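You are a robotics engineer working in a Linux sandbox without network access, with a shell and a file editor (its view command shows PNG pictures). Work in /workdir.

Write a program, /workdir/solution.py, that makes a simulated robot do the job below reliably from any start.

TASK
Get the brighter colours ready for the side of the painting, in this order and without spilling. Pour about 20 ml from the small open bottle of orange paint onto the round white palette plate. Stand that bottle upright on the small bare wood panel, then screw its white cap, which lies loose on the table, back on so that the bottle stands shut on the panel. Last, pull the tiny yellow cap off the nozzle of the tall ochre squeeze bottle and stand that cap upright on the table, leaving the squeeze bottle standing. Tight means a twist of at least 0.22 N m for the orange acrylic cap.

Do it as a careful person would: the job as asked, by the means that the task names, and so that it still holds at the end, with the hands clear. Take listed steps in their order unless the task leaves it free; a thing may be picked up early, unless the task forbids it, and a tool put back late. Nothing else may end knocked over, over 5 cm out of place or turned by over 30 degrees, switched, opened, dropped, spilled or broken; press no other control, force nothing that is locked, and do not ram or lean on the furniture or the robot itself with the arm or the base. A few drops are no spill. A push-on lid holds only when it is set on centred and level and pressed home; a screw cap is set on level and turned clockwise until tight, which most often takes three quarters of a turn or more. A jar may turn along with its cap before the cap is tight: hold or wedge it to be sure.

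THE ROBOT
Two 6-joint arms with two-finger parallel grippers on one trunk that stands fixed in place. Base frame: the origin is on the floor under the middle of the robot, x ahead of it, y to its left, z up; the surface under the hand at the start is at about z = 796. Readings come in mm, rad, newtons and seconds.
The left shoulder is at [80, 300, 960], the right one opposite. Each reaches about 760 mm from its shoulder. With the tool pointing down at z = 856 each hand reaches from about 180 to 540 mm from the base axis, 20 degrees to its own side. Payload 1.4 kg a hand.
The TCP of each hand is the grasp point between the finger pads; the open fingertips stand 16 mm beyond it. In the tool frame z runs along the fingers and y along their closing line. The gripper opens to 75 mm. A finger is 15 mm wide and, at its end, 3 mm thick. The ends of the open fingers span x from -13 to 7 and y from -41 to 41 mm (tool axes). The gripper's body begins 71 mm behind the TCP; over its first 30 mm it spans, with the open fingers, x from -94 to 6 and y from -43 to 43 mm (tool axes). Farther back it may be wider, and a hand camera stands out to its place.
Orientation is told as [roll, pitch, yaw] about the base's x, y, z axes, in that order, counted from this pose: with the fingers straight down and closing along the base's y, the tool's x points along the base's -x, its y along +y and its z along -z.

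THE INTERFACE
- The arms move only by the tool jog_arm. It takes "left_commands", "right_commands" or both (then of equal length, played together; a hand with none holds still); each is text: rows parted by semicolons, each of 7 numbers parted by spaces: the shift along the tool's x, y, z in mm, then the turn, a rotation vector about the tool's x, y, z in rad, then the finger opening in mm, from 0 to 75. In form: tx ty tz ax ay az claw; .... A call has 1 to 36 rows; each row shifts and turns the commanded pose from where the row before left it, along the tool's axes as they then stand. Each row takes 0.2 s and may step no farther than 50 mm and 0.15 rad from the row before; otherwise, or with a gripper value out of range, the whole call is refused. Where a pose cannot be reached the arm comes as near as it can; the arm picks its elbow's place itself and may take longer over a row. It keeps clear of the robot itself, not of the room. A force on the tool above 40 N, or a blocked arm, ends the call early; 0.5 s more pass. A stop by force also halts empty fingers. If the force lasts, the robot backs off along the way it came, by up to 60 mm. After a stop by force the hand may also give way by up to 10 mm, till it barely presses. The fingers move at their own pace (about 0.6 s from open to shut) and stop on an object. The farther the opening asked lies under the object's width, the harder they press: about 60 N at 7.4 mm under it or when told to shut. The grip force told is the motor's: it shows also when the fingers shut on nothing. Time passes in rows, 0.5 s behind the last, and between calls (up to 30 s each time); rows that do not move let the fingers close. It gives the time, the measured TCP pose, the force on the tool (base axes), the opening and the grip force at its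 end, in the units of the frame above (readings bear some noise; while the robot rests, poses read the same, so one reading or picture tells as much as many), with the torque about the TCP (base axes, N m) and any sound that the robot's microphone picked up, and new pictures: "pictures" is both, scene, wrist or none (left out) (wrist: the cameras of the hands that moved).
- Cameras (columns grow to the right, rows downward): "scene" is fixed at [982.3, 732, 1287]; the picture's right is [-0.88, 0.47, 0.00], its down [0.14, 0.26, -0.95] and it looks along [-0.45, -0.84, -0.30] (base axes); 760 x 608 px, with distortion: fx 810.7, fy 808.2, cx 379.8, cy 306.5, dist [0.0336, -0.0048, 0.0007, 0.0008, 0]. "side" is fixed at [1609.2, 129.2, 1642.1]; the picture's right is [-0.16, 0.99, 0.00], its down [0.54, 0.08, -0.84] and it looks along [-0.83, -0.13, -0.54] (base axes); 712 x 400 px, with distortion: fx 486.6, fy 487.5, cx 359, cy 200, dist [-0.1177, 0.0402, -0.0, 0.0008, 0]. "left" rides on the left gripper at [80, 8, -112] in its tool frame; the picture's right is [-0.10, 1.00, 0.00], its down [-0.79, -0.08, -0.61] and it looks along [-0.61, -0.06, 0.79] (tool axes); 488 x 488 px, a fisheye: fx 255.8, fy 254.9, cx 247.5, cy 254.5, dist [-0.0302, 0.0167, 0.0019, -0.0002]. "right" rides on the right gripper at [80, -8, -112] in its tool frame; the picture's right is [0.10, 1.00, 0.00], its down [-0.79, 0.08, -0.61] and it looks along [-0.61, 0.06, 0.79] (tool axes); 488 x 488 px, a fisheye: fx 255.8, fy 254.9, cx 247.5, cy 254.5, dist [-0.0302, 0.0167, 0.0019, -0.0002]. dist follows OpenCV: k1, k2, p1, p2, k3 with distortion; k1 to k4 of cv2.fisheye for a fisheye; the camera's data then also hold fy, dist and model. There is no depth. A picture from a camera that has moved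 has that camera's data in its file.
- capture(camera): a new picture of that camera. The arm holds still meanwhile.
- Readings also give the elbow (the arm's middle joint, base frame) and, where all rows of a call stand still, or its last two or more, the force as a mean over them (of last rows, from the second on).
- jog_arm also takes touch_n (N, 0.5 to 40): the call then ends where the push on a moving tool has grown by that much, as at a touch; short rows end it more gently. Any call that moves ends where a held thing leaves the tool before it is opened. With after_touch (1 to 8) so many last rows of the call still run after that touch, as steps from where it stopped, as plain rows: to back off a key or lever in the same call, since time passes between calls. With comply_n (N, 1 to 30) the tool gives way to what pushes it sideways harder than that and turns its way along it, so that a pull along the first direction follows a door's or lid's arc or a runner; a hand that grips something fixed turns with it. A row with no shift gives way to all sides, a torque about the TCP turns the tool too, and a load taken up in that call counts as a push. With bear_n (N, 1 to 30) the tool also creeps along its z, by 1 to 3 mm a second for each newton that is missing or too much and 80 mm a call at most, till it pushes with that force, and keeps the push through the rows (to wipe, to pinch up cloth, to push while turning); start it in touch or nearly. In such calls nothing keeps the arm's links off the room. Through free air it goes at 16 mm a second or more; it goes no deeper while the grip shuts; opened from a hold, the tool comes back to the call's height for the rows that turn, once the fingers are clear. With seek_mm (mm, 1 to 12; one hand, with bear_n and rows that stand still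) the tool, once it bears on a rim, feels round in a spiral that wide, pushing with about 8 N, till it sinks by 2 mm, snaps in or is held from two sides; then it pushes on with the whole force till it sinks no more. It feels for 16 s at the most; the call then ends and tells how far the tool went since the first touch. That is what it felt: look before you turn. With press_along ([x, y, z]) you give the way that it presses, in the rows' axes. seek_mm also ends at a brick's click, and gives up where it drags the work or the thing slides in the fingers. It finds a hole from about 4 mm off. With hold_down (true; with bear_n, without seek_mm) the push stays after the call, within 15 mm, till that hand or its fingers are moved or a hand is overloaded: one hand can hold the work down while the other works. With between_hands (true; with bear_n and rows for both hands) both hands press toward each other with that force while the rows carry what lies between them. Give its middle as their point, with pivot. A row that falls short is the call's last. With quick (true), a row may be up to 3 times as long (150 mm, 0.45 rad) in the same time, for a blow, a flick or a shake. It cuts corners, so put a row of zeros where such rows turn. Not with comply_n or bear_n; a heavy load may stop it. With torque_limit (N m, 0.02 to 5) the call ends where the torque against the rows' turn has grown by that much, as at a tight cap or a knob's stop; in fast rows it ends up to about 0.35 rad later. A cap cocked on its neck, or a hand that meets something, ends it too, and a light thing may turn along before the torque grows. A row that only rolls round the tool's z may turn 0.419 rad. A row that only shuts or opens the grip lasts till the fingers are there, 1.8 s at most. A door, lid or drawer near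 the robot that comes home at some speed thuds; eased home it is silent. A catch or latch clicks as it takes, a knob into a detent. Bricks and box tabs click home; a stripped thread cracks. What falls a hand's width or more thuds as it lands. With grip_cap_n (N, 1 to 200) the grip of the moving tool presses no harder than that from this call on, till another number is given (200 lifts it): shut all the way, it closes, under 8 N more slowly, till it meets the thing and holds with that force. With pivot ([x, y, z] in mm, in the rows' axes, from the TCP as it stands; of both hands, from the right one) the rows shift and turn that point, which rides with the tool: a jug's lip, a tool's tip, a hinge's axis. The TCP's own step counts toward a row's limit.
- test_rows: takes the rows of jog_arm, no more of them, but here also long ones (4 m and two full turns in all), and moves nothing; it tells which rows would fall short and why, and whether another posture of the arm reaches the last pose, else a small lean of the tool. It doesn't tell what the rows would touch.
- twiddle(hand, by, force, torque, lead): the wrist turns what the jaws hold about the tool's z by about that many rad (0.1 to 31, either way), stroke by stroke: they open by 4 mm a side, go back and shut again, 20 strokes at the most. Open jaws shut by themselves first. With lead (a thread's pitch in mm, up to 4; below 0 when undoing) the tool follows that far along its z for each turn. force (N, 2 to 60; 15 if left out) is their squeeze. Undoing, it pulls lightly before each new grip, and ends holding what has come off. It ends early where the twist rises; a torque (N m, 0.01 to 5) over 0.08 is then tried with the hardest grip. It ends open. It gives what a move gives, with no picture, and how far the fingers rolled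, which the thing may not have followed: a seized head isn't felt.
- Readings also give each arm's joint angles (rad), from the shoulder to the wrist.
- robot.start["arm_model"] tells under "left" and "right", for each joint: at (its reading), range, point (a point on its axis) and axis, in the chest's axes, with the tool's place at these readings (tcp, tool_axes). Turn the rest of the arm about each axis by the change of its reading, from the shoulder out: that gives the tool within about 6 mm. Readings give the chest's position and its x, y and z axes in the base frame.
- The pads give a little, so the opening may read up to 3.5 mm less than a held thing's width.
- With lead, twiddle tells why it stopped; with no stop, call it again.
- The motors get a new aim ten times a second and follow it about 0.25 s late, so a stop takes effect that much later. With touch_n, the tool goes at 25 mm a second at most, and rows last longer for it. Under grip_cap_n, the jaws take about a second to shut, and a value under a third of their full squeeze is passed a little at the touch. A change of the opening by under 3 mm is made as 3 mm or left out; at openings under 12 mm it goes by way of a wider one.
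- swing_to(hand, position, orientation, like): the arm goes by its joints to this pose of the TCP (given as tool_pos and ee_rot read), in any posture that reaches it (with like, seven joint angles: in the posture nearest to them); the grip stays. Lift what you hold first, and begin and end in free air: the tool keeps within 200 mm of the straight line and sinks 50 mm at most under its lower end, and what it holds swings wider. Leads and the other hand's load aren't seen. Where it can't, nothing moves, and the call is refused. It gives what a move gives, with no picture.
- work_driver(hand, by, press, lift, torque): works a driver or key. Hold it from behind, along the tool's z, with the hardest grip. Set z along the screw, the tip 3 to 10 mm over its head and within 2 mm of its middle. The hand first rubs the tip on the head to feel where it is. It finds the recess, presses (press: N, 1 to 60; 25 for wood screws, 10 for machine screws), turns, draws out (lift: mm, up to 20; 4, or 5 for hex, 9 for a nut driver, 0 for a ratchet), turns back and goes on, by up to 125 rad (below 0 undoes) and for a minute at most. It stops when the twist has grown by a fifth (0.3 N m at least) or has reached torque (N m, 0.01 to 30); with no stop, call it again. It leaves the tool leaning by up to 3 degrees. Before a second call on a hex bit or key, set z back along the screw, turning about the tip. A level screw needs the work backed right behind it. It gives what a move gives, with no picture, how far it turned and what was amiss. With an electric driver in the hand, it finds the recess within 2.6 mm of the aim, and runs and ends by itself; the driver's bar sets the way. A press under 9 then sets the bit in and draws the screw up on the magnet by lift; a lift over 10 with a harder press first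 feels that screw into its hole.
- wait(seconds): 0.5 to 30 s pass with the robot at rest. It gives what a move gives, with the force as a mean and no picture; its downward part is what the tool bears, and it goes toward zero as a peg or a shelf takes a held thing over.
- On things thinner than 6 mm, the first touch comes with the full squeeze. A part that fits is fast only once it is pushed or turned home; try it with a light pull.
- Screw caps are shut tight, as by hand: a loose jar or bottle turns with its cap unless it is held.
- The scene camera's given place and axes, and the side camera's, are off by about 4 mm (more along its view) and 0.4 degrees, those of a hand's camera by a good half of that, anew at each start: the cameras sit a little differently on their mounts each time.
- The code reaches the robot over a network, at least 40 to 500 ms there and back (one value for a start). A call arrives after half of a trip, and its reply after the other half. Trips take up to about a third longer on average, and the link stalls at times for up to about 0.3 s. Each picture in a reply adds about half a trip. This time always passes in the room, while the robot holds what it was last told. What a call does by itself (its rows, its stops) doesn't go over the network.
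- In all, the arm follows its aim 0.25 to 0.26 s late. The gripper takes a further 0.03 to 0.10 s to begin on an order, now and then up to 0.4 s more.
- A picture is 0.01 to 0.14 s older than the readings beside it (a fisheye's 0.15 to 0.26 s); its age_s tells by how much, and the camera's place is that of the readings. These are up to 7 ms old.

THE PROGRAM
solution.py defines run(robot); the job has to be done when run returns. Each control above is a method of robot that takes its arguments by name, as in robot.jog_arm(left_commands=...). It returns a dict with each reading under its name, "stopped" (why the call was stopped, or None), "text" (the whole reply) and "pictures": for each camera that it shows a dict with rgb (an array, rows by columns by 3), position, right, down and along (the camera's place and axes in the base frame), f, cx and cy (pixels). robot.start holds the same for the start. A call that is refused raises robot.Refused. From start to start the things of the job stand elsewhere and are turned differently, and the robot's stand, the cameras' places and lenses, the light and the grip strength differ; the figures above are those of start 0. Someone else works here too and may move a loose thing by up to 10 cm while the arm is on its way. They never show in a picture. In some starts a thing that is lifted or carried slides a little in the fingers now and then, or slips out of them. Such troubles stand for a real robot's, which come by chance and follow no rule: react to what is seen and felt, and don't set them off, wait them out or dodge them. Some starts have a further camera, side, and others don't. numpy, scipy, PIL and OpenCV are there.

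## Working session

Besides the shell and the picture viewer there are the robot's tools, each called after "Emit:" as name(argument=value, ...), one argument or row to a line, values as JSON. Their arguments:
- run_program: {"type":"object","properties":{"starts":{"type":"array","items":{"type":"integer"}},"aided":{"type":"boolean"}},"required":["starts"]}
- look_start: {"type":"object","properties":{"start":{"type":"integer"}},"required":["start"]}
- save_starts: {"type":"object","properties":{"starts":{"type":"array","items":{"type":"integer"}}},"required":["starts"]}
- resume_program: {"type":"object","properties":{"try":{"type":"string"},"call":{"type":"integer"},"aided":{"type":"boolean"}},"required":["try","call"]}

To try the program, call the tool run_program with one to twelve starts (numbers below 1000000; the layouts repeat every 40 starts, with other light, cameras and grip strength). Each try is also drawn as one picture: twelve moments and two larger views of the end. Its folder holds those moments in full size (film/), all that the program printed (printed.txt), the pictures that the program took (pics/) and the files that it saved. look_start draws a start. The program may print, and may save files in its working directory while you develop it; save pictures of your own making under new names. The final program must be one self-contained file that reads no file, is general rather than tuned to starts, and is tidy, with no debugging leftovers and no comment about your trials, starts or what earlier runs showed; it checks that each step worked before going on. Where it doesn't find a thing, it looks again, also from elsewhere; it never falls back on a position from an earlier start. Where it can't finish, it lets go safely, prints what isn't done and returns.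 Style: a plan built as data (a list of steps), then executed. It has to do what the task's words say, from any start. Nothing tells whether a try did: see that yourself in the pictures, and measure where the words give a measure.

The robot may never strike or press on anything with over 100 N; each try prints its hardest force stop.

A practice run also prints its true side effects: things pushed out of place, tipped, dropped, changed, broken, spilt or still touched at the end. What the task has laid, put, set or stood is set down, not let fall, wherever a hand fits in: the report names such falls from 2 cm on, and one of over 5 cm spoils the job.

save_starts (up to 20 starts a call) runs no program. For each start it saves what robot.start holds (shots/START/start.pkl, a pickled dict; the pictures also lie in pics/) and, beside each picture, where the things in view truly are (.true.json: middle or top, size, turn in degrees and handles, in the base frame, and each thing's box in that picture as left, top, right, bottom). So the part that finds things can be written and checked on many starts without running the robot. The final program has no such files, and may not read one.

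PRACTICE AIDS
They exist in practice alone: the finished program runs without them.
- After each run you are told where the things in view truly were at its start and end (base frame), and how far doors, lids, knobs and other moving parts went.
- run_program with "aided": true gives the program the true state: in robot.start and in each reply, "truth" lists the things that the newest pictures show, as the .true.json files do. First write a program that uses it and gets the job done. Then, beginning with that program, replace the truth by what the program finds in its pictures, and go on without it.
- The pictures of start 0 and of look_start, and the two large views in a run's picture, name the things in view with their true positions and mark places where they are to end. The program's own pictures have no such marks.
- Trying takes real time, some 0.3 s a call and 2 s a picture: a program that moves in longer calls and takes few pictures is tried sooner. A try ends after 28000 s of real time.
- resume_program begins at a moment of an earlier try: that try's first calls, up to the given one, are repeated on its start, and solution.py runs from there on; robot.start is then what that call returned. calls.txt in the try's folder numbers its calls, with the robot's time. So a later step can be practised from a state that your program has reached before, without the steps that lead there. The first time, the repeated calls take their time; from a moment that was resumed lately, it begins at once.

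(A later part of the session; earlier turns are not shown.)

```bash
cd /workdir && python3 sm.py 020; sed -n '/^== pour/,$p' runs/020_start105/trace.txt | cut -c1-230 | head -60
```

```text
start101 sv4 R:rol,cap,cap,cap | tb7 P:bot STOP FAILED | tb8 | po22 N:pla [1.8 4.1 7.3 11.1 14.8 17.9 19.9 @80.9] | sb7 N:pan | hb7 | tc7 | seat9 | scr43 str6 Mz[0.1,0.1,-0.1,0.4,0.4,0.4,0.7] | lg3 | pt12 N:squ | st9 | w2
start104 sv4 R:bot,bot | tb5 | po22 N:pla [1.8 5.2 9.6 13.0 16.8 19.4 @85.0] | sb7 N:pan | hb5 | tc7 | seat6 | scr17 R:cap,cap str3 Mz[0.8,0.5,-0.1] FAILED | tc0 R:cap,cap N:cap FAILED | tc0 R:cap,cap N:cap FAILED | tc0 R:cap,cap N:cap FAILED | tc0 R:cap,cap N:cap FAILED | tc5 R:cap,cap N:cap P:bot FAILED
start105 sv4 R:cap,cap,cap | tb7 | po3 N:pla,pla [ @] FAILED | tb0 | po0 N:pla [ @] FAILED | tb0 | po0 N:pla [ @] FAILED | tb0 | po0 N:pla [ @] FAILED | tb0 | po0 N:pla [ @] FAILED | tb0 | po0 N:pla,pan [ @] FAILED
start116 sv4 R:rol,rol,rol | tb5 | po22 [1.4 3.7 6.6 9.9 13.5 15.7 18.0 19.0 @83.5] | sb7 N:pan | hb11 | tc7 | seat50 R:bot,cap,cap,bot seek seek seek seek seek STOP FAILED | tc0 | seat15 | scr12 str2 Mz[1.4,0.7] FAILED | tc4 R:cap N:cap,cap,cap,cap,cap P:cap,cap,cap FAILED | tc0 FAILED | tc0 FAILED | tc5 P:bot FAILED
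start117 sv4 R:rol,rol,rol,rol,pai,pai | tb8 P:bot STOP FAILED | tb5 | po22 N:pla [0.9 2.8 5.5 8.5 12.1 14.9 17.1 19.9 17.8 @82.1] | sb8 N:pan | hb5 | tc7 | seat14 seek STOP | scr35 str8 Mz[0.1,0.1,0.1,0.1,0.1,0.1,0.8] | lg3 | pt8 | st10 R:tip | w2
start120 sv4 R:pai,pai,rol,rol,rol,rol | tb5 | po23 [1.9 4.5 8.3 12.1 16.3 18.6 @86.5] | sb7 N:pan | hb5 | tc6 | seat16 seek STOP | scr32 str7 Mz[0.1,0.1,0.0,0.1,0.1,0.5,1.1] | lg3 | pt12 | st12 | w2
start129 sv4 R:rol | tb5 | po23 N:pla [3.5 7.1 10.6 14.7 17.8 20.7 @86.8] | sb7 N:pan | hb15 | tc8 | seat16 seek STOP | scr34 str8 Mz[0.1,0.1,0.1,0.1,0.1,0.1,1.0] | lg3 | pt17 | st9 | w2
start132 sv4 R:pai,rol,rol | tb5 | po21 [0.7 2.9 5.4 9.4 12.7 15.7 18.5 19.0 @82.1] | sb7 N:pan | hb7 | tc11 | seat15 | scr39 str7 Mz[0.1,0.1,0.0,0.4,0.4,0.5,1.0] | lg3 | pt12 | st11 | w2
== pour 20 ml on the plate call 23
   fuse #24 right room share 0.27 n 116 [ 0.   0.   0.  -0.4  0.1 -1.2] 
   fuse #24 right plate share 0.74 n 33 [ 0.3  3.7  0.6  0.3 -0.3 -0.2] 
   fuse #25 right room share 0.27 n 118 [ 0.   0.   0.  -0.1  0.  -0.9] 
   fuse #25 right bottle share 0.84 n 75 [-0.3 -0.4  0.1 -0.9  0.6  0. ] 
   fuse #26 scene squeeze share 0.88 n 129 [-1.7 -0.7 -2.1 -0.6  0.8  0.1] 
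   route [[498.0, 8.0, 961.0], [727.0, -80.0, 1019.0], [750.0, -123.0, 938.0]]
 #27 r t 46.6 tcp [ 752.3 -124.1  937.3] cmd-q [-0.  -0.5 -1.1 -3.1  0.3  0.1] gap 46.2 F [-9.2, -1.3, -2.5] M [-0.06, 0.06, -0.06]   off [-2.7  1.3  0.5 -0.  -0.2  0.6]
 #28 r t 48.1 tcp [ 749.  -124.   928.3] cmd-q [-0.1 -2.3 -0.8 -2.6  0.4  0.4] gap 46.2 F [10.0, 0.9, -2.7] M [-0.09, 0.09, 0.01]   off [ 0.6  1.3  9.5  0.3 -0.7  0.1]
   fuse #29 right room share 0.17 n 54 [ 0.   0.   0.   0.  -1.9  1.9] 
   fuse #29 right bottle share 0.99 n 86 [ 0.3  0.   0.2 -0.3 -0.1 -0. ] 
   notice #29 right plate no [(np.float64(0.02), [745.0, -151.0])]
 #30 r t 50.2 tcp [ 749.7 -123.   931.7] cmd-q [-0.2 -2.3 -0.2 -3.   0.4  0.2] gap 46.2 F [-0.8, 0.1, -3.9] M [-0.02, -0.01, -0.07]   off [-0.2  0.2  5.9  0.1 -0.5  0. ]
   fuse #31 right room share 0.15 n 46 [ 0.  -0.   0.  -0.5  0.3 -0.6] 
   notice #31 right plate no [(np.float64(0.09), [743.0, -150.0])]
   fuse #32 scene plate share 1.00 n 78 [ 2.2  1.5  0.8  0.2 -0.3 -0.2] 
   fuse #33 right room share 0.18 n 55 [ 0.   0.   0.   0.5 -0.1 -1.4] 
   fuse #33 right bottle share 0.99 n 88 [ 0.4  0.1  0.6 -0.2 -0.1 -0.1] 
FAILED there is no room to pour
-- err bottle [-7, 2, -1] squeeze [-4, 2, 3] plate [-3, 2, 8] panel [-4, 1, 1] pail [-4, 2, 1] roll [2, -2, 3] cap [-1, -3, 0] | 62s l[-0. -0. -0. -0. -0. -0.] r[-0.5  0.   0.5  0.5  2.2  1.8]
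== take the orange bottle call 33
-- err bottle [-7, 2, -1] squeeze [-4, 2, 3] plate [-3, 2, 8] panel [-4, 1, 1] pail [-4, 2, 1] roll [2, -2, 3] cap [-1, -3, 0] | 0s l[-0. -0. -0. -0. -0. -0.] r[-0.5  0.   0.5  0.5  2.2  1.8]
== pour 20 ml on the plate call 33
   fuse #34 right room share 0.15 n 46 [ 0.  -0.   0.   0.3  0.  -1.8] 
   notice #34 right plate no [(np.float64(0.07), [744.0, -149.0])]
   fuse #35 scene plate share 1.00 n 78 [ 2.1  1.4  0.7  0.2 -0.3 -0.2] 
   fuse #36 right room share 0.17 n 49 [ 0.   0.  -0.   0.1  0.3  0.7] 
   fuse #36 right bottle share 0.99 n 88 [ 0.4 -0.1  0.4 -0.1 -0.1 -0. ] 
FAILED there is no room to pour
-- err bottle [-7, 2, 0] squeeze [-4, 2, 3] plate [-3, 2, 8] panel [-4, 1, 1] pail [-4, 2, 1] roll [2, -2, 3] cap [-1, -3, 0] | 14s l[-0. -0. -0. -0. -0. -0.] r[-0.5  0.   0.5  0.5  2.3  1.8]
== take the orange bottle call 36
-- err bottle [-7, 2, 0] squeeze [-4, 2, 3] plate [-3, 2, 8] panel [-4, 1, 1] pail [-4, 2, 1] roll [2, -2, 3] cap [-1, -3, 0] | 0s l[-0. -0. -0. -0. -0. -0.] r[-0.5  0.   0.5  0.5  2.3  1.8]
== pour 20 ml on the plate call 36
   fuse #37 right room share 0.16 n 46 [-0.   0.   0.   0.3  0.9  1.2] 
   notice #37 right plate no [(np.float64(0.06), [744.0, -150.0])]
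   fuse #38 scene plate share 1.00 n 78 [ 2.1  1.4  0.7  0.2 -0.3 -0.2] 
   fuse #39 right room share 0.16 n 48 [ 0.  -0.   0.   0.  -0.2  0.1] 
   fuse #39 right bottle share 0.99 n 87 [ 0.3 -0.1  0.2 -0.1 -0.   0. ] 
FAILED there is no room to pour
-- err bottle [-6, 2, 0] squeeze [-4, 2, 3] plate [-3, 2, 8] panel [-4, 1, 1] pail [-4, 2, 1] roll [2, -2, 3] cap [-1, -3, 0] | 16s l[-0. -0. -0. -0. -0. -0.] r[-0.5  0.   0.5  0.5  2.2  1.7]
== take the orange bottle call 39
-- err bottle [-6, 2, 0] squeeze [-4, 2, 3] plate [-3, 2, 8] panel [-4, 1, 1] pail [-4, 2, 1] roll [2, -2, 3] cap [-1, -3, 0] | 0s l[-0. -0. -0. -0. -0. -0.] r[-0.5  0.   0.5  0.5  2.2  1.7]
== pour 20 ml on the plate call 39
   fuse #40 right room share 0.16 n 50 [ 0.  -0.   0.  -0.4 -0.1 -0.8] 
   notice #40 right plate no [(np.float64(0.07), [744.0, -150.0])]
   fuse #41 scene plate share 1.00 n 78 [ 2.1  1.4  0.7  0.2 -0.3 -0.2] 
   fuse #42 right room share 0.17 n 49 [ 0.   0.   0.  -0.1  0.2  0.5] 
   fuse #42 right bottle share 0.99 n 86 [ 0.3 -0.2  0.3 -0.1 -0.   0. ] 
FAILED there is no room to pour
-- err bottle [-6, 2, -1] squeeze [-4, 2, 3] plate [-3, 2, 8] panel [-4, 1, 1] pail [-4, 2, 1] roll [2, -2, 3] cap [-1, -3, 0] | 15s l[-0. -0. -0. -0. -0. -0.] r[-0.5  0.   0.5  0.5  2.2  1.8]
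== take the orange bottle call 42
-- err bottle [-6, 2, -1] squeeze [-4, 2, 3] plate [-3, 2, 8] panel [-4, 1, 1] pail [-4, 2, 1] roll [2, -2, 3] cap [-1, -3, 0] | 0s l[-0. -0. -0. -0. -0. -0.] r[-0.5  0.   0.5  0.5  2.2  1.8]
== pour 20 ml on the plate call 42
   fuse #43 right room share 0.16 n 46 [ 0.   0.   0.  -0.6 -0.8 -1.4] 
   notice #43 right plate no [(np.float64(0.09), [745.0, -150.0])]
   fuse #44 scene plate share 1.00 n 78 [ 2.1  1.4  0.7  0.2 -0.3 -0.2] 
   fuse #45 right room share 0.18 n 54 [ 0.  -0.   0.  -0.4  0.6  0.6] 
   fuse #45 right bottle share 0.99 n 86 [ 0.2 -0.1  0.4 -0.  -0.  -0. ] 
FAILED there is no room to pour
-- err bottle [-6, 2, -1] squeeze [-4, 2, 3] plate [-3, 2, 8] panel [-4, 1, 1] pail [-4, 2, 1] roll [2, -2, 3] cap [-1, -3, 0] | 15s l[-0. -0. -0. -0. -0. -0.] r[-0.5  0.   0.5  0.5  2.2  1.8]
```

```bash
cd /workdir && sed -n '/^== set the white/,$p' runs/020_start104/trace.txt | cut -c1-260 | head -70
```

```text
== set the white cap on the neck call 90
   fuse #91 scene bottle share 0.73 n 96 [-0.4 -4.6 -0.6  0.2 -0.2 -0. ] 
   fuse #91 scene squeeze share 0.94 n 108 [-2.6 -5.  -0.1 -2.5  0.8 -0.6] 
   route [[465.0, -211.0, 970.0], [547.0, -199.0, 997.0]]
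 #92 r t 155.7 tcp [ 545.3 -199.8  996.5] cmd-q [-0.2  1.  -1.   0.2  0.3 -0.1] gap 28.6 F [-8.3, 0.2, -3.7] M [-0.09, -0.06, -0.1]   off [ 2.   0.3  0.4  0.1 -0.7 -0.8]
 #93 r t 157.2 tcp [ 546.6 -199.4  994.1] cmd-q [-0.  -1.   0.7 -0.9 -0.4  0.4] gap 28.6 F [3.3, -0.4, 0.2] M [0.01, 0.0, 0.09]   off [ 0.7 -0.1  2.8 -0.  -0.6 -0.2]
   fuse #94 right room share 0.30 n 134 [ 0.  -0.   0.   1.1 -1.1  0.1] 
   fuse #94 right cap share 0.87 n 46 [-2.1 -1.1  1.1  0.8 -0.2 -0. ] 
   fuse #94 right bottle share 0.78 n 98 [ 3.7  0.2 -1.5 -2.   0.8 -0. ] 
 #95 r t 159.3 tcp [ 548.8 -199.5  975.4] cmd-q [-0.2 -0.2  0.8 -0.7  0.2 -0.1] gap 28.6 F [3.4, 0.1, 2.2] M [-0.02, 0.02, -0.02]   off [ 0.   0.1 -1.7  0.1  0.1 -0. ]
   fuse #96 right room share 0.30 n 130 [ 0.  -0.   0.  -0.2  0.3  0.3] 
   fuse #96 right cap share 0.98 n 51 [-1.  -2.3  0.8  0.3 -0.4 -0. ] 
   fuse #96 right bottle share 0.80 n 99 [ 1.2 -0.3 -1.6 -1.   0.2 -0. ] 
 #97 r t 161.3 tcp [ 547.7 -199.   966.1] cmd-q [-0.1  0.8 -0.2 -0.1 -0.   0. ] gap 28.6 F [-2.3, 0.4, 0.3] M [0.0, 0.01, -0.02]   off [ 1.1  0.4  1.4  0.2  0.  -0.2]
   fuse #98 right room share 0.29 n 121 [ 0.   0.  -0.   1.7 -0.3  0.1] 
   fuse #98 right cap share 0.96 n 50 [-1.5 -1.6  0.6  0.4 -0.  -0. ] 
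   fuse #98 right bottle share 0.72 n 88 [-0.2  0.4 -1.3 -1.   0.1 -0. ] 
 #99 r t 163.3 tcp [ 548.3 -198.9  965.5] cmd-q [-0.2  0.   0.2 -0.5  0.4  0.5] gap 28.6 F [-0.6, 0.3, -1.5] M [-0.04, -0.04, -0.01]   off [ 0.9  0.3 -0.1 -0.2 -0.  -0.1]
 #100 r t 165.2 tcp [ 548.  -198.4  953.3] cmd-q [-0.1  0.7  1.  -1.4 -0.1  0.2] gap 28.6 F [0.4, -0.3, 2.5] M [-0.04, 0.2, 0.06]   off [ 1.1 -0.1 -4.9 -0.5 -0.  -0.1]
   fuse #101 right room share 0.31 n 129 [ 0.   0.   0.  -0.1 -0.1  0.2] 
   fuse #101 right cap share 0.94 n 50 [-0.1 -0.4  0.1 -0.2 -0.2 -0. ] 
-- err bottle [-6, 2, 0] squeeze [-5, 0, 1] plate [-3, 3, 9] panel [-1, 2, -1] pail [-9, 3, 0] roll [21, 10, 0] cap [-7, 2, 1] | 33s l[ 0.4  0.7  0.3  1.2  1.1 -4.1] r[ 0.5 -0.4  0.1  1.8 -1.2  2.8]
== screw the white cap tight call 101
 #102 r t 167.6 tcp [ 548.3 -198.8  952.3] cmd-q [-0.   0.5  1.1 -1.4 -0.3  0.3] gap 41.7 F [-0.7, 0.4, 1.4] M [0.02, 0.05, 0.01] {'grip_cap_n': 20} 
   put cap [ 551.  -196.4  942.4] {}
 #103 r t 170.5 tcp [ 545.2 -200.5  951.3] cmd-q [-0.1 -0.7  0.3 -0.8 -0.4  0.8] gap 41.7 F [4.8, 0.1, 0.0] M [0.0, 0.01, 0.03]   off [ 1.6 -0.1  2.4 -0.2 -0.4 -0.4]
   fuse #104 right room share 0.29 n 121 [ 0.   0.   0.   0.1 -0.5 -0.5] 
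   fuse #104 right cap share 0.90 n 76 [-0.8 -1.4  1.6  0.3  0.5 -0. ] 
 #105 r t 172.4 tcp [ 546.7 -200.6  953.3] cmd-q [-0.1 -0.8  0.2 -0.4 -0.6  0.6] gap 41.7 F [4.3, -0.3, 0.0] M [-0.03, -0.04, 0.03]   off [-0.1 -0.6  1.  -0.3  0.1  0. ]
 #106 r t 174.5 tcp [ 547.  -201.   954.4] cmd-q [-0.1 -0.7  0.1 -0.2 -0.4  0. ] gap 28.4 F [3.2, 1.1, 0.0] M [-0.02, -0.05, 0.0] {'grip_cap_n': 50} 
 #107 r t 185.7 tcp [ 546.  -191.8  956. ] cmd-q [ 1.5  1.7 -0.6  0.5 -5.3  0.4] gap 28.2 F [-5.2, -6.8, 0.4] M [1.49, -0.03, 0.82] {'torque_limit': 0.35} 
 #108 r t 187.6 tcp [ 546.5 -198.9  958.6] cmd-q [ 1.1  1.7 -0.4  0.3 -1.8  0.5] gap 42.2 F [-4.4, -5.1, 0.9] M [0.73, -0.06, 0.45] {'grip_cap_n': 200} 
 #109 r t 192.3 tcp [ 548.9 -203.7  958.4] cmd-q [ 0.   0.7 -0.2  0.3  0.4 -0.1] gap 42.3 F [-8.8, 1.0, -2.7] M [0.0, -0.05, -0.13]   off [-2.3  2.5 -4.1 -0.   0.8  0.4]
   fuse #110 right room share 0.32 n 130 [ 0.  -0.  -0.   0.3 -0.2  0.4] 
   fuse #110 right cap share 0.78 n 57 [  0.4 -14.1  -2.2   6.5   0.2   0. ] REJECTED
 #111 r t 194.2 tcp [ 548.7 -202.6  956.6] cmd-q [0.2 0.8 0.4 0.7 0.4 0.2] gap 42.3 F [-1.7, -0.5, 1.1] M [-0.07, -0.05, -0.05]   off [-2.1  1.4 -2.3  0.   0.8 -0.1]
 #112 r t 195.8 tcp [ 548.7 -201.7  957.1] cmd-q [0.3 0.6 0.8 0.3 0.4 0.6] gap 42.3 F [2.8, 0.2, 1.9] M [-0.06, 0.04, -0.02]   off [-2.1  0.5 -2.8  0.   0.4 -0. ]
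 #113 r t 197.3 tcp [ 549.1 -201.   953.5] cmd-q [0.3 0.4 0.7 1.1 0.5 0.7] gap 42.3 F [4.2, -0.8, 2.7] M [-0.04, -0.09, 0.05]   off [-2.5 -0.2  0.9 -0.   0.6  0. ]
 #114 r t 198.8 tcp [ 548.8 -200.9  953.8] cmd-q [ 0.3  0.2 -0.   1.9  0.5  0.7] gap 42.3 F [1.1, -0.8, -1.8] M [0.02, -0.11, 0.04]   off [-2.2 -0.3  0.6 -0.1  0.6 -0.1]
 #115 r t 200.9 tcp [ 550.9 -205.4  953.7] cmd-q [0.6 0.2 0.  2.1 1.1 0.8] gap 27.7 F [-0.2, -0.9, -0.2] M [0.06, -0.09, -0.01] {'grip_cap_n': 50} 
 #116 r t 210.0 tcp [ 548.1 -208.3  952.8] cmd-q [-0.  0. -0.  0.  0.  0.] gap 27.7 F [4.1, 1.0, 2.5] M [-0.03, 0.14, -0.06] {'torque_limit': 0.35} stopped in row 36 (right hand): the torque grew by the amount asked; the commanded pose is now the measured one
 #117 r t 211.9 tcp [ 548.7 -210.7  953.7] cmd-q [ 0.2  0.   0.1 -0.   0.1  0.1] gap 41.7 F [2.6, 0.2, 0.8] M [0.14, 0.13, 0.04] {'grip_cap_n': 200} 
 #118 r t 216.6 tcp [ 546.5 -200.5  953.6] cmd-q [-0.2  0.8 -1.2  1.1 -0.1 -0.2] gap 41.7 F [-5.1, 0.0, -1.9] M [-0.01, -0.02, -0.06]   off [ 0.1 -0.8  0.8 -0.3  0.4 -0.3]
   fuse #119 right room share 0.30 n 126 [ 0.   0.  -0.   0.3 -0.2  0.6] 
   fuse #119 right cap share 0.81 n 61 [ -7.7 -12.   -3.3   6.4  -0.7   0. ] REJECTED
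 #120 r t 219.3 tcp [ 548.4 -202.4  954. ] cmd-q [-0.   0.4 -0.4  0.6  0.1  0.4] gap 24.0 F [-5.3, 0.5, 0.8] M [0.02, -0.09, -0.06] {'grip_cap_n': 50} 
 #121 r t 221.4 tcp [ 548.5 -202.8  954. ] cmd-q [-0.   0.4 -0.5  0.7  0.2  0.3] gap 41.8 F [1.0, 0.8, 0.7] M [-0.09, -0.03, -0.03] {'grip_cap_n': 200} 
FAILED the cap is not on the neck
-- err bottle [5, 7, -1] squeeze [-5, 0, 0] plate [-3, 3, 9] panel [0, 3, -1] pail [-9, 3, 0] roll [21, 10, 0] cap [3, 14, 3] | 114s l[ 0.4  0.8  0.3  1.2  1.1 -4.1] r[ 0.6 -0.4  0.1  1.7 -1.3  2.9]
== take the white cap call 121
   fuse #122 right room share 0.29 n 120 [ 0.   0.  -0.   0.7 -1.1 -1. ] 
   fuse #122 right cap share 0.81 n 66 [ -8.1 -10.6  -3.3   6.5   0.4   0. ] REJECTED
   fuse #122 right cap share 0.82 n 69 [  -3.2   10.4 -111.6   -2.8    7.3   -0. ] REJECTED
   notice #122 right cap no [(np.float64(0.5), [550.0, -185.0]), (np.float64(0.18), [698.0, -145.0]), (np.float64(0.17), [645.0, -245.0])]
   fuse #123 scene cap share 0.72 n 62 [-4.5 -3.5 -5.7 -2.   3.8 -0. ] 
FAILED there is no room to reach the cap
-- err bottle [5, 7, -1] squeeze [-5, 0, 1] plate [-3, 2, 10] panel [0, 2, -1] pail [-9, 3, 0] roll [21, 10, 0] cap [3, 16, 0] | 5s l[ 0.3  0.7  0.3  1.2  1.1 -4.1] r[ 0.6 -0.5  0.1  1.8 -1.4  2.9]
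== take the white cap call 123
   fuse #124 right room share 0.30 n 127 [-0.   0.   0.  -0.4  0.3  0.7] 
   fuse #124 right cap share 0.81 n 65 [ -7.9 -13.   -0.4   6.7  -0.   -0. ] REJECTED
   fuse #124 right cap share 0.82 n 69 [  -3.6    7.9 -108.1   -2.     8.8   -0.1] REJECTED
   notice #124 right cap no [(np.float64(0.58), [550.0, -184.0]), (np.float64(0.19), [644.0, -245.0]), (np.float64(0.13), [691.0, -141.0]), (np.float64(0.01), [492.0, -150.0])]
   fuse #125 scene cap share 0.77 n 66 [-4.3 -6.1 -2.4 -2.   4.6 -0. ] 
FAILED there is no room to reach the cap
-- err bottle [5, 7, -1] squeeze [-5, 0, 1] plate [-3, 2, 10] panel [0, 2, -1] pail [-9, 3, 0] roll [21, 10, 0] cap [3, 16, 0] | 5s l[ 0.3  0.7  0.3  1.2  1.1 -4.1] r[ 0.6 -0.5  0.1  1.8 -1.4  2.9]
== take the white cap call 125
   fuse #126 right room share 0.32 n 129 [ 0.   0.  -0.   0.2  0.1  0.3] 
   fuse #126 right cap share 0.83 n 65 [ -7.7 -12.7  -0.6   6.3  -0.1   0. ] REJECTED
   fuse #126 right cap share 0.81 n 68 [  -3.2    7.8 -108.    -2.     7.5   -0.1] REJECTED
   notice #126 right cap no [(np.float64(0.57), [549.0, -186.0]), (np.float64(0.19), [641.0, -246.0]), (np.float64(0.12), [693.0, -141.0])]
```

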